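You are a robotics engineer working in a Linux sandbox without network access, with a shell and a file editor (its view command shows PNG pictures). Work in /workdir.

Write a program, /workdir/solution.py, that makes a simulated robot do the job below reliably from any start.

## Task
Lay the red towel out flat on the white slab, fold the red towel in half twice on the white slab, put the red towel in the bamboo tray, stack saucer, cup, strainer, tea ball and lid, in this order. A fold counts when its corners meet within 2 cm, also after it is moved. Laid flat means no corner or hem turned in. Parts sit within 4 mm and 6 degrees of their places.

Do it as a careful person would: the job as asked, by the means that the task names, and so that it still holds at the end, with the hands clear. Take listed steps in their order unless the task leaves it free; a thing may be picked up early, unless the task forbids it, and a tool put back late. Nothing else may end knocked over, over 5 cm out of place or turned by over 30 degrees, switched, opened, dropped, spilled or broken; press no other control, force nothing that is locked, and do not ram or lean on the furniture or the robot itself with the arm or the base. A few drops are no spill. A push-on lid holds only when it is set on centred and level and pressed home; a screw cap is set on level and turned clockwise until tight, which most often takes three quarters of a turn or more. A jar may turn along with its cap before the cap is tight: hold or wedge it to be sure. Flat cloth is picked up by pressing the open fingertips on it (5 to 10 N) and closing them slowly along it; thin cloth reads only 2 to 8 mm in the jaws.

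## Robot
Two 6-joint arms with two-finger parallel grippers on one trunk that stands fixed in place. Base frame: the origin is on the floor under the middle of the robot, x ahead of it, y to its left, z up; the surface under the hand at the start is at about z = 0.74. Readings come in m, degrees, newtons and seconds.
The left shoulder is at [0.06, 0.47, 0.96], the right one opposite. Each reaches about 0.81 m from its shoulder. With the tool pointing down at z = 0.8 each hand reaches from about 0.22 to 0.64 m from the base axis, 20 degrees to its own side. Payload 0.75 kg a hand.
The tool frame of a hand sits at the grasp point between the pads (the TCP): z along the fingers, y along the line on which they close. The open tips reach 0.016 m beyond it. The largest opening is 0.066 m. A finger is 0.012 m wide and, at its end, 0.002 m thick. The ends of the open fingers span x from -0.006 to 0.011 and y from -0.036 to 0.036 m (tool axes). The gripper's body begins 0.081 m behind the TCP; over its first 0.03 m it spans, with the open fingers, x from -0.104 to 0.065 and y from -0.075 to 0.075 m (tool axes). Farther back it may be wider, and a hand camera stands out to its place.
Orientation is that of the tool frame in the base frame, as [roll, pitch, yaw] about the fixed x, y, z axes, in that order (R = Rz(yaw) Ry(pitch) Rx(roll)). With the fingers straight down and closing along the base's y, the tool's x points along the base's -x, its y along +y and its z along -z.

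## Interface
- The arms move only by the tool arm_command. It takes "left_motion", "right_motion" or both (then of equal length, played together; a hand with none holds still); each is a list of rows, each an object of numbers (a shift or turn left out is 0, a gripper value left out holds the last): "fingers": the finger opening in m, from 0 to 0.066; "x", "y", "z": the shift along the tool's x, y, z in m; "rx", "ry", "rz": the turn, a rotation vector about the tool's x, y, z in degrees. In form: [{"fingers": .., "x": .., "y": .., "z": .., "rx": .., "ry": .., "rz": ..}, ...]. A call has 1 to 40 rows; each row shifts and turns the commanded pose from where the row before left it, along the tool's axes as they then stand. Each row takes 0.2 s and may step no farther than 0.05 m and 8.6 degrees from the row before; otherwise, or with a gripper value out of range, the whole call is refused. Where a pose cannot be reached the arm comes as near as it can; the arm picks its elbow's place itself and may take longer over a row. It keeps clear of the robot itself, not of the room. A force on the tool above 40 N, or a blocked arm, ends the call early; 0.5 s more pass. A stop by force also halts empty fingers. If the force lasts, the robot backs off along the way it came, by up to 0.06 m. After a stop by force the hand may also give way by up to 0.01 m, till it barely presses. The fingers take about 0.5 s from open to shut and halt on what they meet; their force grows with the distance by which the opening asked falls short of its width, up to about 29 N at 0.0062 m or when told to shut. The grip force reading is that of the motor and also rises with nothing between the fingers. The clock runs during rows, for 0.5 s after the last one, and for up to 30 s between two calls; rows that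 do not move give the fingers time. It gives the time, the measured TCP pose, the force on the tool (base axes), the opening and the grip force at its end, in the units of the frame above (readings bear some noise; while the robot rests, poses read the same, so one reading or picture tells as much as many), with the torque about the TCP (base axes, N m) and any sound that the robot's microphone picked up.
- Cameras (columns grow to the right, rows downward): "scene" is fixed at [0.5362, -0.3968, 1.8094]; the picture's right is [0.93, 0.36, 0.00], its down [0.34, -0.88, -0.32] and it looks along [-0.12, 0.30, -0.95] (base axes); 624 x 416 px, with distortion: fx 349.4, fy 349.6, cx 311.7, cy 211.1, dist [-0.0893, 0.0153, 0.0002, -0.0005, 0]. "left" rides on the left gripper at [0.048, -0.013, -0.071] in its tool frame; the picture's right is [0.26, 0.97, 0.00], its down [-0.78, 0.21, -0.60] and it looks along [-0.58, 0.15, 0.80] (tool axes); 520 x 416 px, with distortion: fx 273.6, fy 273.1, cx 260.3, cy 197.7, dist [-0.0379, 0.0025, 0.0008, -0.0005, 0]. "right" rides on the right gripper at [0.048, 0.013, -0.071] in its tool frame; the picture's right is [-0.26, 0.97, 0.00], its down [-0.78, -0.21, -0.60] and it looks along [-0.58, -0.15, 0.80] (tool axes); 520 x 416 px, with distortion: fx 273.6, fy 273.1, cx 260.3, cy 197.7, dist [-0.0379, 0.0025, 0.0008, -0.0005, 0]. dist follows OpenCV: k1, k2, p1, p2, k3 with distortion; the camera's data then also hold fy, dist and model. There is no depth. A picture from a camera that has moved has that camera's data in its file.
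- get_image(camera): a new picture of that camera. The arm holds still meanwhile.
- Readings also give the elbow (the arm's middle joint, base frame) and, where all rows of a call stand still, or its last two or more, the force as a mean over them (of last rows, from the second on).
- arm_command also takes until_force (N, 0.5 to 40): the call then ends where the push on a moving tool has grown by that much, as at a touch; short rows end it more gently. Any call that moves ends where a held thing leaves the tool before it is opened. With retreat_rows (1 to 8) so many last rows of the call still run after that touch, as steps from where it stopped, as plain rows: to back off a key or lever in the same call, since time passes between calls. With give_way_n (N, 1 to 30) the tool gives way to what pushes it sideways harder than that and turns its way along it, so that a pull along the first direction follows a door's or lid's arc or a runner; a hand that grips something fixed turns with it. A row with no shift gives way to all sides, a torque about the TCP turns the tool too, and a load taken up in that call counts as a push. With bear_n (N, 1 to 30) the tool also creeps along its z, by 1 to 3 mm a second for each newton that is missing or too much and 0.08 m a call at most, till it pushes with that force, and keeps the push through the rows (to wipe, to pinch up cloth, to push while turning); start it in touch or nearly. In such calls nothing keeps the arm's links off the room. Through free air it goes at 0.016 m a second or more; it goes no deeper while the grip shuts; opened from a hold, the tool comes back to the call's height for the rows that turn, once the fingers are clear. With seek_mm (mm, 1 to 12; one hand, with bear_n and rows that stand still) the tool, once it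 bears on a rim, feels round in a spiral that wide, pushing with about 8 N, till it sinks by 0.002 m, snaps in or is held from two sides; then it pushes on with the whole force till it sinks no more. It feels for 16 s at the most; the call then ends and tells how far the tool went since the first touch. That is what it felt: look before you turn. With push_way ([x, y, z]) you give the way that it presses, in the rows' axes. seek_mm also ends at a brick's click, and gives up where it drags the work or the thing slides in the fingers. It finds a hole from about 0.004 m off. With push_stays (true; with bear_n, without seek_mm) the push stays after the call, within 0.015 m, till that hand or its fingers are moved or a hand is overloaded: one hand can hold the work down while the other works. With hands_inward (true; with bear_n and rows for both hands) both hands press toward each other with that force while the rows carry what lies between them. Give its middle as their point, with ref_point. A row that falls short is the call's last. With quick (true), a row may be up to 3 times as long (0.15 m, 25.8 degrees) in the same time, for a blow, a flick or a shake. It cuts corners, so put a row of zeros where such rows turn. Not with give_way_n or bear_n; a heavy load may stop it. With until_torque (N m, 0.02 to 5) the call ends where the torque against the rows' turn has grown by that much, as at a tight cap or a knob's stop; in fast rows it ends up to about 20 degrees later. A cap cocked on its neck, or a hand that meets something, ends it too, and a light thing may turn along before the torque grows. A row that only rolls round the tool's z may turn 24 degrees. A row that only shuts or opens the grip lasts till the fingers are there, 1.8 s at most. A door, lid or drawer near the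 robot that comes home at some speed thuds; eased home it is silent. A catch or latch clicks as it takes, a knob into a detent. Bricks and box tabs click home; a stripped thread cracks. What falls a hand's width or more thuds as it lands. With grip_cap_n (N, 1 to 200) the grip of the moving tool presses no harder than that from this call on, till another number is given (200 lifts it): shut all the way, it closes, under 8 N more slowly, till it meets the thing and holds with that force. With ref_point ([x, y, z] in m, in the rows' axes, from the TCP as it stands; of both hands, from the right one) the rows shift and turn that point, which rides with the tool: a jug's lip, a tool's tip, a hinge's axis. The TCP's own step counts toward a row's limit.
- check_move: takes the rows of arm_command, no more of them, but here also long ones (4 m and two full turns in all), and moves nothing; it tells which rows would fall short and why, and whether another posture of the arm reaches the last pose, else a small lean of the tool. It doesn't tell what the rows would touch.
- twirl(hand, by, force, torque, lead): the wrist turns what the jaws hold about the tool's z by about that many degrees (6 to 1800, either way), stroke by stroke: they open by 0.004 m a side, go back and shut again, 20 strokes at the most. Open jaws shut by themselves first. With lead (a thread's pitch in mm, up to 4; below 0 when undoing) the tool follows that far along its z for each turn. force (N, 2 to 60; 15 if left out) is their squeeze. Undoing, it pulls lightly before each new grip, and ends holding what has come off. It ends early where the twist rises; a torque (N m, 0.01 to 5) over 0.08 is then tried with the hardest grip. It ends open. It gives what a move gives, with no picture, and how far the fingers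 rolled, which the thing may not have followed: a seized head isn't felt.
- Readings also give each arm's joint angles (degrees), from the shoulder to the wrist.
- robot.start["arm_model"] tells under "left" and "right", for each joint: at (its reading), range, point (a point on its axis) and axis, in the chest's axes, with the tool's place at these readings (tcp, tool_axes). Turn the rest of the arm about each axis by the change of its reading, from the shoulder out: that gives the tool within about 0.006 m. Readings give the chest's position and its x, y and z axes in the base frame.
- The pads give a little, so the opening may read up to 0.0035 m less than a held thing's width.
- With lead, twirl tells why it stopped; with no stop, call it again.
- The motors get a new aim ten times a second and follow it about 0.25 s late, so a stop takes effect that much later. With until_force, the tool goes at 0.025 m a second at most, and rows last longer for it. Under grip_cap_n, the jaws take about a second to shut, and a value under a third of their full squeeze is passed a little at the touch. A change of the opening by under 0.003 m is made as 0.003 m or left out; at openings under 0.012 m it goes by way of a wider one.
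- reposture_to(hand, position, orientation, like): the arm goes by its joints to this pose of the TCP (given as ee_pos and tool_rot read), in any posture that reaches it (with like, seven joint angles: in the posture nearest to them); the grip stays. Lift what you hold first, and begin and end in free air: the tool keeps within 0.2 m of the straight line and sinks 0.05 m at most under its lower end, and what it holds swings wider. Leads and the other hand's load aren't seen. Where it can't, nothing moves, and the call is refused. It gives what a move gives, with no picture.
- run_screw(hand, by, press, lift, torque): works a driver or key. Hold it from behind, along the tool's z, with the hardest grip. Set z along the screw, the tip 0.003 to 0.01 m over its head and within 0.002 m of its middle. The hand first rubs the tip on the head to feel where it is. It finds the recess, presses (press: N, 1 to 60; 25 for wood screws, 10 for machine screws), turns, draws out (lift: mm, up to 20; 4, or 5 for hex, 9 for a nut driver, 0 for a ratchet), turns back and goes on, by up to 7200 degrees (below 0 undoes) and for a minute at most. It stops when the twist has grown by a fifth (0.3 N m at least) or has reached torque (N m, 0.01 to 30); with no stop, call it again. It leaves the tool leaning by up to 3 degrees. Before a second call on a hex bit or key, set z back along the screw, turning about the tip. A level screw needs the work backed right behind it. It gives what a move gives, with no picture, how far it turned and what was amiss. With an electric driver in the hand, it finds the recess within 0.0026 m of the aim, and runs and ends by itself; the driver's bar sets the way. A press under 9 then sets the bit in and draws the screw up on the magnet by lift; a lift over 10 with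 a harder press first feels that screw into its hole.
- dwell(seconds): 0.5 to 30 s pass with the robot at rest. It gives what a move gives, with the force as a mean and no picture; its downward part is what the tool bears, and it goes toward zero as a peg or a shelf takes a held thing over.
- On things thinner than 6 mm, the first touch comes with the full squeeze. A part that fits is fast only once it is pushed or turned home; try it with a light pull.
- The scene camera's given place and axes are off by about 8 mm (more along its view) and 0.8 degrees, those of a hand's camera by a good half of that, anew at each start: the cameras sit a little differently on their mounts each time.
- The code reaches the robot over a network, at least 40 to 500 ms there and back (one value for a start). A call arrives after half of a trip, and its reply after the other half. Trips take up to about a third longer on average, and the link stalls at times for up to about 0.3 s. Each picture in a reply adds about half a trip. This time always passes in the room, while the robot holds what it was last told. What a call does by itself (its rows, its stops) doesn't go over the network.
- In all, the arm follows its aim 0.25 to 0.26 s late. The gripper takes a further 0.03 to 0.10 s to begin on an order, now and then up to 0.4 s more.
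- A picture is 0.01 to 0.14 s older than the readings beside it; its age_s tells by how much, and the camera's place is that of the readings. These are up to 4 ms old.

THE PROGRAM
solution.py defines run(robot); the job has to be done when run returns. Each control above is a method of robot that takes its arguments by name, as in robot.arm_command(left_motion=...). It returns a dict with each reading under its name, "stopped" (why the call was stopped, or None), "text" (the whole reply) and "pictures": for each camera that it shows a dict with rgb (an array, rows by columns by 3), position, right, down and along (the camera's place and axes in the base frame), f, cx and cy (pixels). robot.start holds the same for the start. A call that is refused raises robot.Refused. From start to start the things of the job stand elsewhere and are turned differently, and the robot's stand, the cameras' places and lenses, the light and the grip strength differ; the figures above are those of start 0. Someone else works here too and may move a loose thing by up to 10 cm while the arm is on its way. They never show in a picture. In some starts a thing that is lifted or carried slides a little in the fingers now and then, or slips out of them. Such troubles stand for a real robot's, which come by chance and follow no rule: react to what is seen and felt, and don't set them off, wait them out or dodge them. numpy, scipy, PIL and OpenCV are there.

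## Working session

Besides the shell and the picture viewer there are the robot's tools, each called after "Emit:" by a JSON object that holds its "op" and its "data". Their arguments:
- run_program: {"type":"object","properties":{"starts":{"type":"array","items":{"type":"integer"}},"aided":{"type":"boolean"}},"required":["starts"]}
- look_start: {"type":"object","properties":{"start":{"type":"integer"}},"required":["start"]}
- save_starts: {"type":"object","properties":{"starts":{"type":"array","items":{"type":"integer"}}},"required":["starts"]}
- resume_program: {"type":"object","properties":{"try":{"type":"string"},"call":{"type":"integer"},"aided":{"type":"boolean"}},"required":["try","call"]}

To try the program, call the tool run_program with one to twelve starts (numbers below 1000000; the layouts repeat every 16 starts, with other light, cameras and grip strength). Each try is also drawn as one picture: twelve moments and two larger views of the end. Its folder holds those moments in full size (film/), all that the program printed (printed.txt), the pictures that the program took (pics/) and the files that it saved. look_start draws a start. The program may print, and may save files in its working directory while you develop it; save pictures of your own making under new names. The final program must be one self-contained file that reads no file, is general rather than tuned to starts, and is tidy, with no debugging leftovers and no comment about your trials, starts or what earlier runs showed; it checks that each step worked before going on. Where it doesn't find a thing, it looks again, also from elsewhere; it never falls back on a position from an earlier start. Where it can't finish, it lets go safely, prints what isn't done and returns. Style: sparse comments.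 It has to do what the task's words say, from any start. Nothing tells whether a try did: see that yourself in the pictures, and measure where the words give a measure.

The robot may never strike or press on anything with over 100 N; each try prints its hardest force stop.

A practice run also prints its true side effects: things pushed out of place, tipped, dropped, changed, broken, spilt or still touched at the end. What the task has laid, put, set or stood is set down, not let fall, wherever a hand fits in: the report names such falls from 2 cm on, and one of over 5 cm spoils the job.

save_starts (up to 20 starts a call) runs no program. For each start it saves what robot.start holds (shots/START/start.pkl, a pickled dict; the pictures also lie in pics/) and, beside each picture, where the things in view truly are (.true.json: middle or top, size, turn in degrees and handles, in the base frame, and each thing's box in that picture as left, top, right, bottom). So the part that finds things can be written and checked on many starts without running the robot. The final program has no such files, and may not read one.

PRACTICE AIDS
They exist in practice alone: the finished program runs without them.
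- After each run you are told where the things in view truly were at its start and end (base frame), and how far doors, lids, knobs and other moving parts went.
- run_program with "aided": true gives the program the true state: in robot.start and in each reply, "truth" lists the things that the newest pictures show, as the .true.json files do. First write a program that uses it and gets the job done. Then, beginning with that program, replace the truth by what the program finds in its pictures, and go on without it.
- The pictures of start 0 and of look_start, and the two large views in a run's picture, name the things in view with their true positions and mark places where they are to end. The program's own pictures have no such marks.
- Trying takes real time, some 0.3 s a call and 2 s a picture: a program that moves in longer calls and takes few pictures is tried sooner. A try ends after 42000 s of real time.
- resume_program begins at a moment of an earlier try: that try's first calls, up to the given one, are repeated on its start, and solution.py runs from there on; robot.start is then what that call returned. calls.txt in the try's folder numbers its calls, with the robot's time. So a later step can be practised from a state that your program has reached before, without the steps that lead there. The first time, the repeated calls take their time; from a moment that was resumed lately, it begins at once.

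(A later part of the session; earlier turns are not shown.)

```bash
cd /workdir && cat src/calib.py src/cloth.py src/towel.py
```

```text
def robust_fit(misses, z, scale, rounds=2):
    """Gauss-Newton on misses(z) with outliers played down; z is in units of its prior spread."""
    for _ in range(rounds):
        r = misses(z)
        J = np.array([(misses(z + 1e-3 * e) - r) / 1e-3 for e in np.eye(len(z))]).T
        w = 1 / (scale ** 2 + r ** 2)
        z = z - np.linalg.solve(J.T @ (J * w[:, None]) + np.eye(len(z)), J.T @ (w * r) + z)
    return z


def some(indices, most):
    return indices[np.linspace(0, len(indices) - 1, min(len(indices), most)).astype(int)]


def finger_lines():
    """Outline of the open fingers' ends in tool axes, as the hand camera sees it."""
    lines = [((14.0, 14.7, -14.0), (7.9, 1.9, 16.0)), ((8.35, 0, 15.8), (-2.2, 0, 15.9)), ((-2.2, 0, 15.9), (-11.9, 2.7, -14.0))]
    return [[(np.array(p) / 1000 + [0, OPEN / 2, 0]) * [1, side, 1] for p in line[::side]] for side in (-1, 1) for line in lines]


def calibrate(rig, scene, shots):
    """Fits joint offsets, camera mounts and the slab's place to the slab's edges and the fingers' outline."""
    found = find_slab(scene, rig.table)
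    if found is None:
        raise Trouble('the white slab was not found')
    arm = np.r_[0.015, 0.008, 0.008, 0.035, 0.02, 0.05, [0.007] * 3, [0.006] * 3, 0.3, [0.003] * 3]
    prior = np.r_[0.03, 0.03, 0.03, 0.01, 0.0005, 0.0005, [0.01] * 3, [0.015] * 3, 0.3, arm, arm]
    own = {rig.left: slice(13, 29), rig.right: slice(29, 45)}
    mounts, outlines = {}, {}
    for h in rig.hands:
        view, q = next((v, q) for v, q in shots if v.hand is h)
        _, _, tcp, R = h.links(q)
        mounts[h] = (R.T @ (view.p - tcp), R.T @ view.R)
        backdrop = np.max([v.rgb.max(2) for v, _ in shots if v.hand is h], 0).astype(np.float32)
        points, normals = edge_points(cv2.GaussianBlur(backdrop, (0, 0), 1.0), 15)
        outlines[h] = (view, view.sights(points), -normals)
    sources = [(v, q, (v, v.sights(e[0]), e[1])) for v, q in [(scene, None)] + shots for e in [slab_edges(v)]]

    def mount(x, h):
        return mounts[h][0] + x[own[h]][6:9], turned(x[own[h]][9:12]) @ mounts[h][1]

    def corners(x):
        return rectangle(found[0] + x[:2], found[1] + x[2], SLAB + x[4:6], rig.table + x[3])

    def cases(x):
        """Camera place and axes, the edge shift of its optics, the lines it sees and its edge points."""
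        c = corners(x)
        sides = list(zip(c, np.roll(c, -1, 0)))
        for view, q, edges in sources:
            if q is None:
                yield view.p + x[6:9], turned(x[9:12]) @ view.R, x[12], sides, edges
            else:
                y, (p, R) = x[own[view.hand]], mount(x, view.hand)
                _, _, tcp, Rt = view.hand.links(q + y[:6])
                yield tcp + y[13:] + Rt @ p, Rt @ R, y[12], sides, edges
        for h in rig.hands:
            yield *mount(x, h), 0.0, FINGER, outlines[h]

    z = np.zeros(len(prior))
    for gate, scale in ((45, 10), (25, 5), (12, 2), (5, 1), (2.5, 0.6), (1.5, 0.5)):
        picks = []
        for k, (p, R, _, lines, (view, sights, normals)) in enumerate(cases(z * prior)):
            picks.append([])
            for j, (a, b) in enumerate(lines):
                miss, normal = off_line(p, R, sights, a, b)
                rays = sights @ R.T
                across = np.cross(rays, np.cross(b - a, a - p))
                along = (across @ (p - a)) / (across @ (b - a) + 1e-12)
                fits = np.nonzero((np.abs(miss) * view.f < gate) & (normals @ normal > 0.95) & (along > 0.04) & (along < 0.96))[0]
                if len(fits) >= 8 and (k < len(sources) or gate < 20):
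                    picks[-1].append((j, sights[some(fits, 20 if k < len(sources) else 8)]))

        def misses(z):
            return np.concatenate([off_line(p, R, sights, *lines[j])[0] * edges[0].f - shift
                                   for (p, R, shift, lines, edges), pick in zip(cases(z * prior), picks) for j, sights in pick])

        z = robust_fit(misses, z, scale)
    x, left = z * prior, misses(z)
    for h in rig.hands:
        seen = sum(len(pick) for (v, _, _), pick in zip(sources, picks) if v.hand is h)
        if seen < 10 or np.median(np.abs(left)) > 0.5:
            raise Trouble('the cameras could not be matched to the slab')
    for h in rig.hands:
        h.offset, h.shift, h.mount = x[own[h]][:6], x[own[h]][13:], mount(x, h)
    for h in (None, *rig.hands):
        views = [v for v, _, _ in sources if v.hand is h]
        whites = [sample(v.rgb.astype(np.float32), points + 5 * normals) for v in views for points, normals in [slab_edges(v)]]
        rig.white[h] = np.median(np.concatenate(whites), 0)
    for h in rig.hands:
        dark = np.max([v.rgb.max(2) for v, _ in shots if v.hand is h], 0) < 0.5 * rig.white[h].max()
        parts = ndimage.label(dark)[0]
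        h.fingers = ndimage.binary_dilation(ndimage.binary_fill_holes(np.isin(parts, parts[-1]) & dark), iterations=4)
    rig.scene = (scene.p + x[6:9], turned(x[9:12]) @ scene.R)
    scene.p, scene.R = rig.scene
    rig.slab, rig.slab_yaw = corners(x).mean(0), found[1] + x[2]
    rig.table = rig.slab[2]
    rig.report = (x, left, [len(p) for p in picks]) #D


FINGER = finger_lines()
SURVEY = [(0.26, 0.22, 1.08, -20, 0), (0.52, 0.24, 1.02, -125, 0), (0.33, 0.17, 0.93, -45, 0),
          (0.36, 0.30, 1.03, -50, -18), (0.42, 0.15, 1.0, -80, 25), (0.27, 0.20, 1.0, 15, 0)]


def park(rig, hands=None):
    goals = {h: ([0.27, 0.5 * h.side, 1.03], tool(0), OPEN) for h in hands or rig.hands}
    if any(np.linalg.norm(h.tip - goal[0]) > 0.03 for h, goal in goals.items()):
        rig.go(goals)


def survey(rig):
    park(rig)
    scene, shots = rig.look(), []
    for x, y, z, yaw, tilt in SURVEY:
        rig.go({h: ([x, y * h.side, z], tool(yaw * h.side, tilt)) for h in rig.hands}, rest=1)
        shots += [(rig.look(h), h.q) for h in rig.hands]
    calibrate(rig, scene, shots)
    return scene, shots


# ---------------------------------------------------------------- seeing the towel

LONG, SHORT = 0.39, 0.27


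def redness(rgb):
    r, g, b = np.moveaxis(rgb, -1, 0)
    return (r - g - 1.35 * np.maximum(g - b, 0)) / (r + 0.08)


class Top:
    """What a view shows of a level square, as seen from above: rows run along x, columns along y."""

    def __init__(self, view, centre, half, step):
        self.view, self.step, self.origin = view, step, np.asarray(centre, float) - [half, half, 0]
        n = int(2 * half / step)
        pixels = view.pixels(self.places(np.stack(np.meshgrid(np.arange(n), np.arange(n)), -1))).astype(np.float32)
        self.rgb = cv2.remap(view.rgb, pixels, None, cv2.INTER_LINEAR).astype(np.float32) / view.white
        self.seen = cv2.remap(view.clear, pixels, None, cv2.INTER_NEAREST) > 0

    @cached_property
    def open(self):
        return self.shaped(self.seen, cv2.MORPH_ERODE, 0.008)

    @cached_property
    def red(self):
        return redness(self.rgb)

    @cached_property
    def cloth(self):
        pink = self.shaped((self.red > 0.075) & (self.rgb[..., 0] - self.rgb[..., 1] > 0.03) & self.seen, cv2.MORPH_OPEN, 0.002)
        red = self.shaped(pink & (self.red > 0.3), cv2.MORPH_OPEN, 0.004)
        return ndimage.binary_fill_holes(ndimage.binary_propagation(red, mask=self.shaped(pink, cv2.MORPH_CLOSE, 0.012)))

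    @cached_property
    def points(self):
        return self.places(np.argwhere(self.cloth)[:, ::-1])

    @cached_property
    def rim(self):
        """Points of the cloth's outline where it is in plain view, and the ways into the cloth from them."""
        pieces = [np.zeros((2, 0, 3))]
        for line in self.outlines():
            inward = np.cross(UP, np.roll(line, -5, 0) - np.roll(line, 5, 0)) / 0.01
            pieces.append(np.array([line, inward])[:, self.value(self.open, line) > 0.99])
        return np.concatenate(pieces, 1)

    def shaped(self, mask, how, width):
        n = int(width / self.step) | 1
        disc = cv2.getStructuringElement(cv2.MORPH_ELLIPSE, (n, n))
        return cv2.morphologyEx(mask.astype(np.uint8), how, disc, borderType=cv2.BORDER_CONSTANT, borderValue=0) > 0

    def places(self, pixels):
        pixels = np.asarray(pixels, float)
        return self.origin + self.step * np.stack([pixels[..., 1], pixels[..., 0], 0 * pixels[..., 0]], -1)

    def pixels(self, places):
        return (np.asarray(places, float) - self.origin)[..., 1::-1] / self.step

    def value(self, image, places):
        return sample(image.astype(np.float32), self.pixels(places))

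    def outlines(self):
        """Of each piece of cloth, counter-clockwise, a point a millimetre."""
        for line in cv2.findContours(self.cloth.astype(np.uint8), cv2.RETR_EXTERNAL, cv2.CHAIN_APPROX_NONE)[0]:
            if cv2.contourArea(line) * self.step ** 2 > 5e-4:
                line = self.places(ndimage.gaussian_filter1d(line[:, 0].astype(float), 0.8, axis=0, mode='wrap'))
                line = np.r_[line, line[:1]]
                way = np.r_[0, np.cumsum(np.linalg.norm(np.diff(line, axis=0), axis=1))]
                yield np.array([np.interp(np.arange(0, way[-1], 0.001), way, k) for k in line.T]).T

    def grain(self, places):
        """Heading of the stripes there, up to a quarter turn, and how clear it is."""
        smooth = cv2.GaussianBlur(self.red, (0, 0), 0.0008 / self.step)
        slope = self.value(cv2.Sobel(smooth, -1, 0, 1), places) + 1j * self.value(cv2.Sobel(smooth, -1, 1, 0), places)
        total = np.sum(slope ** 4 / (np.abs(slope) ** 2 + 1e-9))
        return np.degrees(np.angle(total)) / 4, abs(total) / (np.sum(np.abs(slope) ** 2) + 1e-9)


def angles_of(line, span):
    """The inner angle at each point of an outline, between the points that many before and after it."""
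    ahead, behind = np.roll(line, -span, 0) - line, np.roll(line, span, 0) - line
    return np.degrees(np.arctan2(np.cross(ahead, behind)[:, 2], np.sum(ahead * behind, 1))) % 360


def straight(points):
    """Middle and direction of the line through the points, and how far they stray from it."""
    middle = points.mean(0)
    way = np.linalg.svd(points - middle)[2][0]
    way *= np.sign(way @ (points[-1] - points[0]))
    return middle, way, float(np.sqrt(np.mean(np.cross(points - middle, way)[:, 2] ** 2)))


class Corner:
    """Where two straight edges of the outline meet. flaw is under 1 for a corner of the towel; ear is how much of its tip is missing."""

    def __init__(self, top, line, k):
        legs = [line[(k + s * np.arange(16, 46)) % len(line)] for s in (1, -1)]
        legs = [leg[top.value(top.open, leg) > 0.99] for leg in legs]
        self.flaw, self.point = np.inf, line[k]
        if min(map(len, legs)) < 12:
            return
        (p, a, bent_a), (q, b, bent_b) = map(straight, legs)
        self.point = p + a * np.cross(q - p, b)[2] / (np.cross(a, b)[2] + 1e-9)
        self.edges, self.inward = (a, b), unit(a + b)
        self.ear = float(np.linalg.norm(line - self.point, axis=1).min())
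        steps = np.arange(0.008, 0.05, 0.001)
        inside = self.point + steps[:, None, None] * a + steps[:, None] * b
        grain, clear = top.grain(inside[top.value(top.cloth & top.open, inside) > 0.99])
        self.flaws = np.array([abs(np.degrees(np.arccos(np.clip(a @ b, -1, 1))) - 90) / 20, max(bent_a, bent_b) / 0.002, self.ear / 0.022,
                               abs(wrap(grain - heading(self.inward) - 45, 90)) / 14, (1 - clear) / 0.7])
        self.flaw = float(self.flaws.max() + 0.1 * self.flaws.sum()) / 1.3


def find_corners(top):
    found = []
    for line in top.outlines():
        angle = angles_of(line, 28)
        peaks = (angle < 135) & (angle == ndimage.minimum_filter1d(angle, 35, mode='wrap')) & (top.value(top.open, line) > 0.99)
        found += [Corner(top, line, k) for k in np.nonzero(peaks)[0]]
    return sorted((c for c in found if c.flaw < 3), key=lambda c: c.flaw)


def box_of(top):
    """Corners of the least rectangle round the cloth, counter-clockwise."""
    box = np.array([at(p, top.origin[2]) for p in cv2.boxPoints(cv2.minAreaRect(top.points[:, :2].astype(np.float32)))])
    return box if np.cross(box[1] - box[0], box[2] - box[1])[2] > 0 else box[::-1]


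class Sheet:
    """The cloth as a four-cornered shape of this size (across, along the heading about yaw).

    Corners run counter-clockwise from the far left one, and each side follows its corner.
    lack is what each side falls short of its length, waist the same through the middle (along, across)."""

    def __init__(self, top, size=(LONG, SHORT), yaw=0.0):
        line, box = max(top.outlines(), key=len), box_of(top)
        self.share = len(top.points) * top.step ** 2 / np.prod(size)
        self.yaw = yaw + wrap(heading(box[1] - box[0]) - yaw, 90)
        ends = [int(np.argmax(line @ direction(self.yaw + turn))) for turn in (45, 135, 225, 315)]
        sides = [np.roll(line, -a, 0)[:(b - a) % len(line) + 1] - line[a] for a, b in zip(ends, np.roll(ends, -1))]
        self.corners, self.angles = line[ends], ndimage.minimum_filter1d(angles_of(line, 20), 9, mode='wrap')[ends]
        self.lack = np.tile(size[::-1], 2) - [np.linalg.norm(side[-1]) for side in sides]
        self.dents = np.array([np.abs(np.cross(side, unit(side[-1]))[:, 2]).max() for side in sides])
        self.lines = [straight(start + side[len(side) // 6:len(side) - len(side) // 6])[:2] for start, side in zip(self.corners, sides)]
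        self.waist = [size[1 - k] - abs((self.lines[1 - k][0] - self.lines[3 - k][0]) @ direction(self.yaw + 90 * k)) for k in (0, 1)]
        print('   sheet %.3f yaw %.0f' % (self.share, self.yaw), self.angles.round(), (self.lack * 1000).round(), (self.dents * 1000).round(), (np.array(self.waist) * 1000).round()) #D


def fit_corner(top, guess, yaw, side, reach=0.1):
    """The right angle near guess at the left (side 1) or right end of an edge from which the cloth lies toward about yaw.

    Gives its point, that heading, and how much of its legs is seen."""
    spots = top.rim[0] - guess
    steps = np.arange(-0.06, 0.06, 0.001)
    best = (0.0, guess, yaw)
    for a in yaw + np.arange(-26, 27, 2):
        axes = np.array([direction(a), direction(a - 90 * side)])
        s, t = (spots @ axes.T).T
        ds, dt = s - steps[:, None], t - steps[:, None]
        near = [np.clip(1 - np.abs(d) / 0.003, 0, 1) for d in (ds, dt)]
        rear, flank = near[0] @ between(dt, 0, reach).T, between(ds, 0, 0.045) @ near[1].T
        beyond = between(ds, -0.03, -0.004) @ between(dt, -0.02, 0.04).T + between(ds, -0.004, 0.03) @ between(dt, -0.02, -0.004).T
        score = np.sqrt(rear * flank) - 0.5 * beyond
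        i, j = np.unravel_index(score.argmax(), score.shape)
        if score[i, j] > best[0]:
            best = (score[i, j], at(guess + np.array([steps[i], steps[j]]) @ axes, guess[2]), a)
    return best[1], best[2], best[0]


def between(values, low, high):
    return ((values > low) & (values < high)).astype(float)


def edge_between(left, right):
    """Middle, heading into the cloth and width."""
    return (left + right) / 2, heading(left - right) - 90, dist(left, right)


def crowd(values, reach):
    """How many of the values gather at most about one place within reach of zero, and that place."""
    steps = np.arange(-reach, reach, 0.0005)
    score = np.clip(1 - np.abs(values - steps[:, None]) / 0.004, 0, 1).sum(1)
    return score.max(), steps[score.argmax()]


def fit_end(tops, ends, reach):
    """The left and right corner of an edge within reach of these ends, from the pieces that the views show, or None."""
    middle, yaw, width = edge_between(*ends)
    rim, inward = np.concatenate([top.rim for top in tops], 1)
    rim = rim - middle
    rear = rim[(inward @ direction(yaw) > 0.85) & (np.abs(rim @ direction(yaw + 90)) < width / 2 + reach)]
    yaw += max(np.linspace(-300, 300, 61) * reach, key=lambda a: crowd(rear @ direction(yaw + a), reach)[0] - 0.02 * abs(a) / reach)
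    ahead, left = direction(yaw), direction(yaw + 90)
    seen, way = crowd(rear @ ahead, reach)
    if seen < 30:
        return None
    flanks = [rim[(side * inward @ left < -0.85) & (np.abs(rim @ ahead - way) < reach + 0.005)] @ left - side * width / 2 for side in (1, -1)]
    counts, offsets = np.transpose([crowd(flank, reach) for flank in flanks])
    weights = np.clip(counts - 5, 0, 20)
    aside, found = weights @ offsets / max(weights.sum(), 4), []
    for side in (1, -1):
        seen, more = crowd(rear[side * (rear @ left - aside) > width / 2 - 0.06] @ ahead - way, 0.008)
        found.append(middle + (way + more * (seen > 15)) * ahead + (aside + side * width / 2) * left)
    return found


# ---------------------------------------------------------------- handling the towel

BITE = 0.022        # how far inside a corner the fingers close


def holds(h):
    return 0.0007 < h.gap < 0.016


def other(rig, h):
    return rig.right if h is rig.left else rig.left


def nearer_hand(rig, p):
    return min(rig.hands, key=lambda h: dist(h.shoulder, p))


def nearest_x(rig):
    return max(rig.slab[0] - 0.2, 0.245)


def has_room(rig, points):
    """Whether a hand there keeps clear of the robot's stand and the tea things."""
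    return (points[..., 0] > nearest_x(rig) - 0.015) & (points[..., 1] < rig.border - 0.03)


def carry(h, p, tilt=0.0, yaw=None):
    p = np.array(p, float)
    return p, h.lean(p, yaw, tilt)


def draw(rig, path, **options):
    """Moves hands that hold the towel through these poses. Raises Slip if one loses it."""
    for _ in range(3):
        played = rig.go({h: [poses[h] for poses in path] for h in path[0]}, **options)
        if not all(holds(h) for h in path[0]):
            print('   SLIP', [(h.gap, h.tip) for h in path[0]]) #D
            raise Slip
        if played:
            break
        path = path[int(np.argmin([sum(np.linalg.norm(h.tip - poses[h][0]) for h in poses) for poses in path])):]


def overview(rig):
    top = Top(rig.look(), rig.slab + [0, -0.1, 0.001], 0.56, 0.002)
    if not top.cloth.any():
        raise Trouble('the towel was not found')
    return top


def stand_back(rig):
    """An overview with the hands out of the way. Notes how far the tea things reach onto the slab."""
    park(rig)
    top = overview(rig)
    dark = (top.rgb[..., 0] < 0.6) & top.seen & ~top.shaped(top.cloth, cv2.MORPH_DILATE, 0.012)
    slab = cv2.fillConvexPoly(np.zeros(dark.shape, np.uint8), top.pixels(rectangle(rig.slab, rig.slab_yaw, SLAB, 0)).astype(np.int32), 1)
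    patches, count = ndimage.label(top.shaped(dark & (slab > 0), cv2.MORPH_OPEN, 0.014))
    spans = [top.places(np.argwhere(patches == k + 1)[:, ::-1])[:, 1] - rig.slab[1] for k in range(count)]
    rig.border = rig.slab[1] + max(min([0.24] + [y.min() for y in spans if y.max() > 0.235]), 0.12)
    return top


def facing(h, p, distance=0.12):
    """A pose from which the open fingers point at p."""
    tools = [tool(h.bearing(p), tilt) for tilt in sorted(range(-40, 60, 2), key=abs)]
    R = next((R for R in tools if h.reaches(p - distance * R[:, 2], R, 4)), None)
    if R is None:
        raise Slip
    return p - distance * R[:, 2], R, OPEN


def hover(rig, spots):
    """A close view of each hand's spot."""
    rig.go({h: facing(h, at(p, rig.table)) for h, p in spots.items()})
    return {h: Top(rig.look(h), at(p, rig.table + 0.001), 0.15, 0.001) for h, p in spots.items()}


def pinch(rig, poses, force=1.0):
    """Gathers the cloth with the fingertips on the table, and eases off to shut them."""
    rig.go({h: [(p + 0.05 * UP, R, OPEN), (p + 0.012 * UP, R)] for h, (p, R) in poses.items()})
    rig.settle(poses, 0.002)
    rig.go({h: (p - 0.002 * UP, R) for h, (p, R) in poses.items()}, step=0.005, free=False)
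    down = {h: h.aim for h in poses}
    e1 = {h: h.tip - poses[h][0] for h in poses} #D
    for _ in range(3):
        rows = int(max(h.gap for h in poses) / 0.009) + 1
        if rig.send({h: [(h.pushing(-force * UP), w) for w in [None, *np.linspace(h.gap, 0.014, rows + 1)[1:]]] for h in poses}, free=False):
            break
    for _ in range(3):
        if rig.send({h: [(down[h], 0)] * 2 for h in poses}, free=False):
            break
    for h in poses: print('  pinch', h.name, poses[h][0][:2], 'tilt %.0f' % np.degrees(np.arccos(-poses[h][1][2, 2])), 'down', (e1[h] * 1000).round(1), 'shut', ((h.tip - poses[h][0]) * 1000).round(1), 'gap', h.gap, 't', rig.last['clock']) #D
    return all(holds(h) for h in poses)


def let_go(rig, hands):
    rig.go({h: [(None, None, max(h.gap, 0.012)), (None, None, max(h.gap, 0.024)), (h.tip + 0.05 * UP,),
                (*carry(h, at(h.tip, max(h.tip[2] + 0.05, rig.table + 0.12))), OPEN)] for h in hands}, step=0.02)


def put_down(rig):
    """Draws what the hands hold down onto the table and lets go."""
    holding = [h for h in rig.hands if holds(h)]
    for hands in [h for h in rig.hands if h not in holding], holding:
        if hands and hands is holding and hands[0].tip[2] > rig.table + 0.04:
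            middle = np.mean([h.tip for h in hands], 0)
            end = at([0.3 if middle[0] > 0.42 else 0.5, 0.06 * sum(h.side for h in hands) - 0.02], rig.table + 0.03)
            rig.go({h: (h.tip + end - middle,) for h in hands}, step=0.02, free=False)
        if hands:
            rig.fingers(hands, 0.03)
            rig.go({h: (at(h.tip, max(h.tip[2], rig.table + 0.14)),) for h in hands})
            park(rig, hands)


def see_corner(rig, h, guess, yaw, side):
    point, inward, legs = fit_corner(Top(rig.look(h), at(guess, rig.table + 0.002), 0.13, 0.0008), guess, yaw, side)
    print('    corner', h.name, (point * 1000).round()[:2], 'yaw %.0f legs %.0f' % (inward, legs), from_corner(rig, point)) #D
    return point


def see_edge(rig, h, guess, yaw, height=0.002):
    """How far from guess the cloth's outline lies toward the heading yaw."""
    rim = Top(rig.look(h), at(guess, rig.table + height), 0.13, 0.0008).rim[0] - guess
    out, aside = rim @ direction(yaw), rim @ direction(yaw + 90)
    out = out[(np.abs(out) < 0.028) & (np.abs(aside) < 0.025)]
    if len(out) < 12:
        raise Slip
    return float(np.median(out))


def slide(rig, start, goal, spots):
    """Moves the towel from start to goal (centre, heading) under fingertips pressed on each hand's spot (ahead, left)."""
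    def poses(share, height):
        centre, yaw = (a + share * (b - a) for a, b in zip(start, goal))
        places = {h: at(centre + ahead * direction(yaw) + left * direction(yaw + 90), rig.table + height) for h, (ahead, left) in spots.items()}
        return {h: (*carry(h, p, 0, yaw - (start[1] + goal[1]) / 2 - 45 * h.side), 0.03) for h, p in places.items()}

    for height in (0.08, 0.015):
        rig.go(poses(0, height))
    rig.go(poses(0, -0.004), step=0.006, free=False)
    rig.go({h: [poses(share, -0.004)[h] for share in (0.33, 0.67, 1)] for h in spots}, step=0.01, free=False)
    rig.go(poses(1, 0.06), step=0.015)


def pull(rig, sheet, shift):
    """Draws the spread towel along the table by its leading side. Gives it as it lies then."""
    centre, spot = sheet.corners.mean(0), unit(at(shift, 0)) * [0.09, 0.15, 0]
    slide(rig, (centre, 0.0), (centre + shift + 0.008 * unit(shift), 0.0), {nearer_hand(rig, centre + spot + shift): spot[:2]})
    return Sheet(stand_back(rig))
```

```bash
cd /workdir && cat src/flat.py src/tray.py
```

```text
# ---------------------------------------------------------------- laying the towel flat

DIAGONAL = float(np.hypot(LONG, SHORT))


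def lane(rig):
    """Where the middle between the hands keeps clear of the tea things."""
    return min(rig.slab[1] - 0.02, rig.border - 0.25, 0.02)


def near_hem(rig):
    return max(rig.slab[0] - 0.195, 0.275)


def end_of(rig, top, way):
    """The cloth's farthest point that way with room for a hand, and the way into the cloth from there."""
    cloth = top.points
    free = cloth[has_room(rig, cloth)]
    if not len(free):
        raise Slip
    point = free[np.argmax(free @ way)]
    return point, unit(cloth[np.linalg.norm(cloth - point, axis=1) < 0.045].mean(0) - point)


def straddling(rig, h, p, inward):
    """A pose with the fingertips level, on both sides of the line from p inward as nearly as the arm can."""
    p = at(p, rig.table)
    off = wrap(heading(inward) - h.bearing(p), 180)
    for share in np.linspace(1, 0, 10):
        yaw = h.bearing(p) + share * off
        tilt = h.tilt_for(p, yaw)
        if tilt is not None and abs(tilt) <= (20 if share else 46):
            return p, tool(yaw, tilt)
    raise Slip


def take_open_corner(rig, top):
    """Grips a corner that lies open to view. Gives the hand, or None."""
    def handy(c, h):
        return has_room(rig, c.point) and dist(c.point + BITE * c.inward, h.shoulder) < 0.69

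    for guess in [c for c in find_corners(top) if handy(c, nearer_hand(rig, c.point))][:3]:
        h = nearer_hand(rig, guess.point)
        park(rig, [other(rig, h)])
        for c in find_corners(hover(rig, {h: guess.point + BITE * guess.inward})[h]):
            if c.flaw < 1.2 and handy(c, h):
                if pinch(rig, {h: straddling(rig, h, c.point + (BITE + c.ear / 2) * c.inward, c.inward)}):
                    return h
                let_go(rig, [h])
                break


def take_end(rig, h, guess, way):
    """Grips the cloth at its farthest point that way."""
    for bite in (BITE, BITE + 0.01, BITE + 0.02):
        for _ in range(4):
            point, inward = end_of(rig, hover(rig, {h: guess})[h], way)
            guess, moved = point, dist(point, guess)
            if moved < 0.03:
                break
        print('   end', point[:2], from_corner(rig, point)) #D
        if pinch(rig, {h: straddling(rig, h, point + bite * inward, inward)}):
            return
        let_go(rig, [h])
    raise Slip


def take_near_end(rig, top):
    way = unit([-1.0, -0.2, 0])
    point = end_of(rig, top, way)[0]
    h = nearer_hand(rig, point)
    park(rig, [other(rig, h)])
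    take_end(rig, h, point, way)
    return h


def take_top_layer(rig, top):
    """A pinch in the middle of folded cloth takes its top layer alone."""
    middle = top.points[ndimage.distance_transform_edt(top.cloth)[top.cloth].argmax()]
    h, floor = nearer_hand(rig, middle), 0.006 * (rig.slab[1] - middle[1] > 0.33)
    for force in (2.0, 4.0, 6.0):
        if pinch(rig, {h: carry(h, at(middle, rig.table + floor + 0.003))}, force):
            return h
        let_go(rig, [h])
    raise Slip


def hang_length(rig, h):
    """How far the towel hangs down from this hand, as the other hand sees it."""
    watcher = other(rig, h)
    rig.go({watcher: carry(watcher, [0.36, 0.4 * watcher.side, rig.table + 0.24], 35, -100 * watcher.side)})
    view, drops = rig.look(watcher), np.arange(0.1, 0.5, 0.003)
    pixels = view.pixels(h.tip - drops[:, None, None] * UP + np.arange(-0.12, 0.12, 0.003)[:, None] * direction(0))
    red = (redness(sample(view.rgb.astype(np.float32), pixels) / view.white) > 0.25) & view.within(pixels)
    patches, count = ndimage.label(ndimage.binary_dilation(ndimage.binary_opening(red), iterations=3))
    return drops[(patches == 1 + np.bincount(patches.ravel())[1:].argmax()).any(1)].max() if count else 0.3


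def trail(rig, h):
    """Lets the towel hang out from the hand, and draws its tail out on the table. Gives its length, the tail's likely place and its way."""
    near = np.array([nearest_x(rig) + 0.02, min(-0.14 * h.side, rig.border - 0.06), rig.table])
    far = at([near[0] + 0.235, min(near[1] + 0.3 * h.side, rig.border - 0.08)], rig.table)
    draw(rig, [{h: carry(h, p, tilt)} for p, tilt in ((at(h.tip, max(h.tip[2], rig.table + 0.15)), 15),
                                                      (at((h.tip + near) / 2, rig.table + 0.47), 35), (near + 0.49 * UP, 45))])
    length = np.clip(hang_length(rig, h) + 0.02, 0.22, DIAGONAL - BITE)
    print('  hangs %.3f' % length, lowest(rig, h)) #D
    draw(rig, [{h: carry(h, near + share * (far - near) + (length - sunk) * UP, tilt)} for share, sunk, tilt in
               ((0, -0.02, 45), (0.32, 0.025, 40), (0.74, 0.1, 35), (1, 0.18, 30))], step=0.02)
    return length, near + np.interp(length, (0.22, 0.35), (0.55, 0.37)) * (far - near), unit(near - far)


def abreast(rig, x, height, width, tilt):
    return {h: carry(h, [x, lane(rig) + h.side * width / 2, rig.table + height], tilt, -50 * h.side) for h in rig.hands}


def stretch(rig, height, least, most):
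    """Draws the towel taut between the hands. Gives their distance."""
    x = nearest_x(rig) + 0.275
    draw(rig, [{h: carry(h, at(h.tip, max(h.tip[2], rig.table + 0.14)), 10) for h in rig.hands}, abreast(rig, x, height, least, 35)], step=0.025)
    for width in np.arange(least + 0.02, most + 0.001, 0.02):
        draw(rig, [abreast(rig, x, height, width, 35)], step=0.006, free=False)
        if width - dist(rig.left.tip, rig.right.tip) > 0.014:
            break
    print('  taut %.3f' % dist(rig.left.tip, rig.right.tip), held_corners(rig)) #D
    return dist(rig.left.tip, rig.right.tip)


def take_diagonal(rig, h):
    """Hung up by any point, the towel has a corner lowest. The hands take that in turn till they hold a diagonal, and lay it down."""
    for turn in range(6):
        length, tail, way = trail(rig, h)
        if length < 0.32:
            put_down_at = carry(h, at(h.tip, rig.table + 0.03))
            draw(rig, [{h: put_down_at}])
            let_go(rig, [h])
            tail = end_of(rig, stand_back(rig), way)[0]
            h = nearer_hand(rig, tail - [0, 0.08 * h.side, 0])
            take_end(rig, h, tail, way)
            continue
        take_end(rig, other(rig, h), tail, way)
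        width = stretch(rig, 0.27, 0.34 if length > 0.4 else 0.26, 0.44)
        draw(rig, [abreast(rig, nearest_x(rig) + ahead, height, width - 0.01, tilt) for ahead, height, tilt in
                   ((0.315, 0.23, 35), (0.235, 0.16, 30), (0.075, 0.05, 10), (0.015, 0.015, 0))], step=0.02)
        if width > DIAGONAL - 0.06 - 0.012 * turn:
            return
        let_go(rig, [h])
        park(rig, [h])
        h = other(rig, h)
    raise Slip


def peak_way(h):
    return unit([1.0, 0.6 * h.side, 0])


def take_long_edge(rig):
    """Laid down by its diagonal the towel has two peaks. The stripes tell the upper one, which the hand on its side takes."""
    top = overview(rig)
    middle = at((rig.left.tip + rig.right.tip) / 2, top.origin[2])
    grain = top.grain(middle + np.mgrid[0.05:0.125:0.002, -0.045:0.045:0.002, 0:1].reshape(3, -1).T)[0]
    peaks = {h: end_of(rig, top, peak_way(h))[0] for h in rig.hands}
    h = min(peaks, key=lambda h: abs(wrap(grain - heading(peaks[h] - other(rig, h).tip), 90)))
    let_go(rig, [h])
    take_end(rig, h, peaks[h], peak_way(h))


def lay_out(rig):
    """Lays the towel down by the long edge that the hands hold, drawing it toward the robot."""
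    width, end = stretch(rig, 0.33, 0.28, 0.38), near_hem(rig) + 0.025
    draw(rig, [abreast(rig, end + share * (0.68 - end), height, width - 0.006, tilt) for share, height, tilt in
               ((1, 0.275, 35), (0.76, 0.228, 35), (0.52, 0.17, 20), (0.23, 0.06, 10), (0.07, 0.025, 10), (0, 0.012, 10))], step=0.018)
    let_go(rig, rig.hands)


def turn_over(rig, sheet):
    """Brings what is tucked under to the top."""
    print('  TURN') #D
    edge = Edge(rig, sheet.corners[1:3], 1, (0.03, 0.03), (0, 0))
    edge.take(0.033, 0.001)
    edge.lead([(0.036, 0.025), (0.05, 0.09), (0.06, 0.2), (0.06, 0.28)], 0.02)
    edge.middle, edge.yaw = at([near_hem(rig), lane(rig)], rig.table), 0.0
    edge.lead([(-0.04, 0.28), (-0.04, 0.25), (0.01, 0.235), (0.08, 0.223), (0.125, 0.19), (0.185, 0.11), (0.24, 0.04), (0.262, 0.01)], 0.016)
    let_go(rig, rig.hands)


def sweep(rig, h, origin, yaw, pin, path, gap):
    """One hand holds the towel down at pin while this one's fingertips graze it along the same threads.

    Places are (way from origin toward yaw, way to this hand's side, height)."""
    holder = other(rig, h)

    def pose(hand, place, lift=0.0):
        p = at(origin + place[0] * direction(yaw) + place[1] * direction(yaw + 90 * h.side), rig.table + place[2] + lift)
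        p[:2] = max(p[0], 0.272), min(p[1], rig.border - 0.035)
        if hand is holder:
            return p, hand.lean(p, 0.3 * hand.bearing(p) - 63 * hand.side, 30), gap
        tilt = np.interp(place[1], (0.08, 0.19), (20, -10))
        return p, h.ease(p, tool(yaw - 90 * h.side, tilt), 2), gap

    rig.go({holder: pose(holder, pin, 0.08), h: pose(h, path[0], 0.08)})
    rig.go({holder: pose(holder, pin), h: pose(h, path[0], 0.012)}, step=0.014, free=False)
    rig.send({holder: [(holder.pushing(-9 * UP), None)] * 2}, free=False)
    rig.go({h: [pose(h, place) for place in path]}, step=0.012, free=False)
    print('  swept', h.name, len(path), ((holder.tip - pose(holder, pin)[0]) * 1000).round(1), ((h.tip - h.goal[0]) * 1000).round(1)) #D
    rig.go({holder: pose(holder, pin, 0.08), h: pose(h, path[-1], 0.08)})


def sweep_hem(rig, sheet, k, height):
    """Pushes the middle of the long hem at corner k open if it is turned in, and runs along it out over that corner."""
    side, lip = 3 if k in (0, 3) else 1, sheet.waist[0] > 0.01
    middle, way = sheet.lines[4 - side if lip else side]
    yaw, inward, end = wrap(heading(way) + 90, 180), 2 - side, LONG / 2 + max(sheet.lack[side], 0) / 2 + 0.01
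    h = rig.hands[int((middle[1] < 0) == (side == 3)) if lip else k // 2]
    if lip:
        start = min(2 * sheet.waist[0] + 0.035, 0.14)
        pin, path = (SHORT - 0.035, -0.02, 0), [(start, 0.01, height), (0.02, 0.01, height), (0.026, 0.04, 0.0035), (0.026, end, 0.003)]
    else:
        pin, path = (0.026, -0.12, 0), [(0.026, 0.06, height), (0.026, end, height)]
    print('  HEM', k, lip) #D
    pin, *path = np.array([pin] + path) * [inward, 1, 1]
    sweep(rig, h, middle - lip * inward * SHORT * direction(yaw), yaw, pin, path, 0.036)


def sweep_side(rig, sheet, h, height):
    print('  HEM', 4 + (h.side < 0), False) #D
    sweep(rig, h, sheet.corners.mean(0), sheet.yaw, (0, -0.12, 0), [(0, 0.06, height), (0, LONG / 2 + sheet.waist[1] / 2, height)], OPEN)


def close_corners(rig, sheet):
    """Where the corners lie as seen from close by, and which of them are turned in."""
    points, turned_in = sheet.corners.copy(), np.ones(4, bool)
    for pair in ((0, 2), (1, 3)):
        tops = hover(rig, {h: points[k] + 0.015 * unit(points.mean(0) - points[k]) for h, k in zip(rig.hands, pair)})
        for h, k in zip(rig.hands, pair):
            c = next((c for c in find_corners(tops[h]) if dist(c.point, points[k]) < 0.035 and c.flaws[0] < 1.3), None)
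            print('   corner', k, c and (round(c.ear * 1000, 1), c.flaws.round(1), from_corner(rig, c.point))) #D
            if c:
                points[k], turned_in[k] = c.point, c.ear > (0.0095 if k in (1, 2) else 0.007)
    return points, turned_in


def square_up(rig, sheet, y, within):
    """Slides the towel to its place on the slab if it lies farther off than that. Gives it as it lies then."""
    middle, yaw, _ = edge_between(*sheet.corners[[0, 3]])
    goal = at([near_hem(rig) + SHORT, y], middle[2])
    if abs(yaw) > 11:
        slide(rig, (middle, yaw), (goal, 0.0), {h: (-0.11, 0.13 * h.side) for h in rig.hands})
        return Sheet(stand_back(rig))
    return pull(rig, sheet, goal - middle) if dist(middle, goal) > within else sheet


def smooth(rig):
    """Sweeps out the worst corner or side, ever closer to the table, for as long as that helps. Gives the sheet and whether it lies flat."""
    before, vain, last = np.full(6, np.inf), np.zeros(6, int), None
    for steps_left in range(11, -1, -1):
        sheet = Sheet(stand_back(rig))
        if sheet.share < 0.55 or abs(sheet.lack[3]) > 0.09:
            break
        sheet = square_up(rig, sheet, lane(rig), 0.035)
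        flaws = np.maximum(sheet.lack, 0) + 0.5 * sheet.dents
        faults = np.r_[flaws + np.roll(flaws, 1) + 0.001 * np.maximum(sheet.angles - 105, 0), [2 * sheet.waist[1]] * 2]
        if sheet.share > 0.955 and sheet.lack.max() < 0.025 and sheet.dents.max() < 0.02:
            points, turned_in = close_corners(rig, sheet)
            short = np.tile([SHORT, LONG], 2) - np.linalg.norm(points - np.roll(points, -1, 0), axis=1)
            print('   short', (short * 1000).round()) #D
            if not turned_in.any() and max(*short, *sheet.waist) < 0.013 and sheet.dents.max() < 0.016:
                return sheet, True
            faults[:4] += 0.06 * turned_in
        if last is not None:
            vain[last] += faults[last] > 0.8 * before[last]
        worth = faults * [0.7, 1, 1, 0.7, 1, 1] * (vain < [2, 2, 2, 2, 1, 1]) * 0.7 ** vain
        last, before = int(worth.argmax()), faults
        if worth[last] < 0.45 * faults.max() or not steps_left:
            break
        height = 0.0008 if vain[last] else 0.002
        if last < 4:
            sweep_hem(rig, sheet, last, height)
        else:
            sweep_side(rig, sheet, rig.hands[last - 4], height)
    return sheet, False


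def flatten(rig, folded):
    top = stand_back(rig)
    if Sheet(top).share < 0.9 or not folded:
        take_diagonal(rig, take_open_corner(rig, top) or take_near_end(rig, top) if not folded else take_top_layer(rig, top))
        take_long_edge(rig)
        lay_out(rig)
    sheet, flat = smooth(rig)
    if not flat and sheet.share > 0.8 and abs(sheet.lack[1]) < 0.03:
        turn_over(rig, sheet)
        sheet, flat = smooth(rig)
    if not flat:
        raise Slip
    for _ in range(2):
        spots = (sheet.corners - rig.slab) @ about_z(rig.slab_yaw)
        room = at(np.array(SLAB) / 2 - 0.006, 1)
        shift = np.maximum(-room - spots.min(0), 0) + np.minimum(room - spots.max(0), 0)
        shift[1] = min(shift[1], rig.border - 0.015 - sheet.corners[:, 1].max())
        if np.linalg.norm(shift) > 0.005:
            sheet = pull(rig, sheet, shift)
    return sheet


# ---------------------------------------------------------------- the tray

TRAY, WALL = (0.26, 0.2), 0.007


def find_box(top, mask, size):
    """Centre and heading of the rectangle of this size that mask fills best, and how well (1 at most)."""
    n = len(mask)
    inner = tuple(int(round(s / top.step)) | 1 for s in size[::-1])
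    outer = tuple(s + 2 * int(0.012 / top.step) for s in inner)
    best = (-1.0, None, 0.0)
    for steps in (np.arange(-88.0, 90, 4), np.arange(-3, 3.1, 0.5)):
        for yaw in best[2] + steps:
            M = cv2.getRotationMatrix2D((n / 2, n / 2), -yaw, 1)
            level = cv2.warpAffine(mask.astype(np.float32), M, (n, n))
            a, b = (cv2.boxFilter(level, -1, k, normalize=False, borderType=cv2.BORDER_CONSTANT) for k in (inner, outer))
            score = a / np.prod(inner) - 0.5 * (b - a) / (np.prod(outer) - np.prod(inner))
            if score.max() > best[0]:
                spot = np.argwhere(score > score.max() - 0.005).mean(0)
                best = (score.max(), top.places(cv2.invertAffineTransform(M) @ [spot[1], spot[0], 1]), yaw)
    return best[1], wrap(best[2], 180), best[0]


def tray_in(view, around):
    top = Top(view, around + 0.018 * UP, 0.4, 0.003)
    wood = top.seen & bamboo(cv2.GaussianBlur(top.rgb, (0, 0), 1))
    filled = ndimage.binary_fill_holes(top.shaped(wood | top.cloth, cv2.MORPH_CLOSE, 0.012))
    filled &= ndimage.distance_transform_edt(~top.shaped(wood, cv2.MORPH_OPEN, 0.009)) * top.step < 0.09
    centre, yaw, fit = find_box(top, np.where(top.seen, filled * (1 - 0.3 * top.cloth), 0.4), TRAY)
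    print('   tray', centre, yaw, round(fit, 2)) #D
    return (at(centre, around[2]), yaw) if fit > 0.55 else None


def find_tray(rig):
    """Centre of the tray and heading of its long side."""
    h, beside = rig.right, rig.slab - [0, 0.38, 0]
    rough = tray_in(rig.look(), beside)
    spots = [rough[0] if rough else beside, beside + [0.1, -0.12, 0], beside + [0, 0.15, 0]]
    for _ in range(6):
        spot = spots.pop(0)
        rig.go({h: (*carry(h, spot + [-0.08, 0, 0.33], 0, 0), OPEN)}, rest=1)
        found = tray_in(rig.look(h), spot)
        if found and dist(found[0], spot) < 0.04:
            return found
        spots = [found[0]] + spots if found else spots + [spot]
    raise Trouble('the tray was not found')


def slide_tray(rig, goal, within):
    """Draws the tray by the middle of its right rim to goal (centre, heading). Gives where it took it from."""
    h, first = rig.right, None
    for _ in range(5):
        now = find_tray(rig)
        if dist(now[0], goal[0]) < within and abs(now[1] - goal[1]) < 6:
            return first or now
        (p, R), (p2, R2) = [(c - (TRAY[1] - WALL) / 2 * direction(yaw + 90) + 0.011 * UP, tool(yaw)) for c, yaw in (now, goal)]
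        rig.go({h: [(p + 0.1 * UP, R, 0.036), (p + 0.03 * UP,)]})
        rig.settle([h], 0.003)
        rig.go({h: (p,)}, step=0.012, free=False)
        rig.fingers([h], 0)
        if 0.003 < h.gap < 0.012:
            first = first or now
            rig.go({h: (p2 + 0.002 * UP, R2)}, step=0.02, turn=4, free=False)
        rig.fingers([h], 0.024)
        rig.go({h: (h.goal[0] + 0.1 * UP,)})
    raise Trouble('the tray could not be moved')
```

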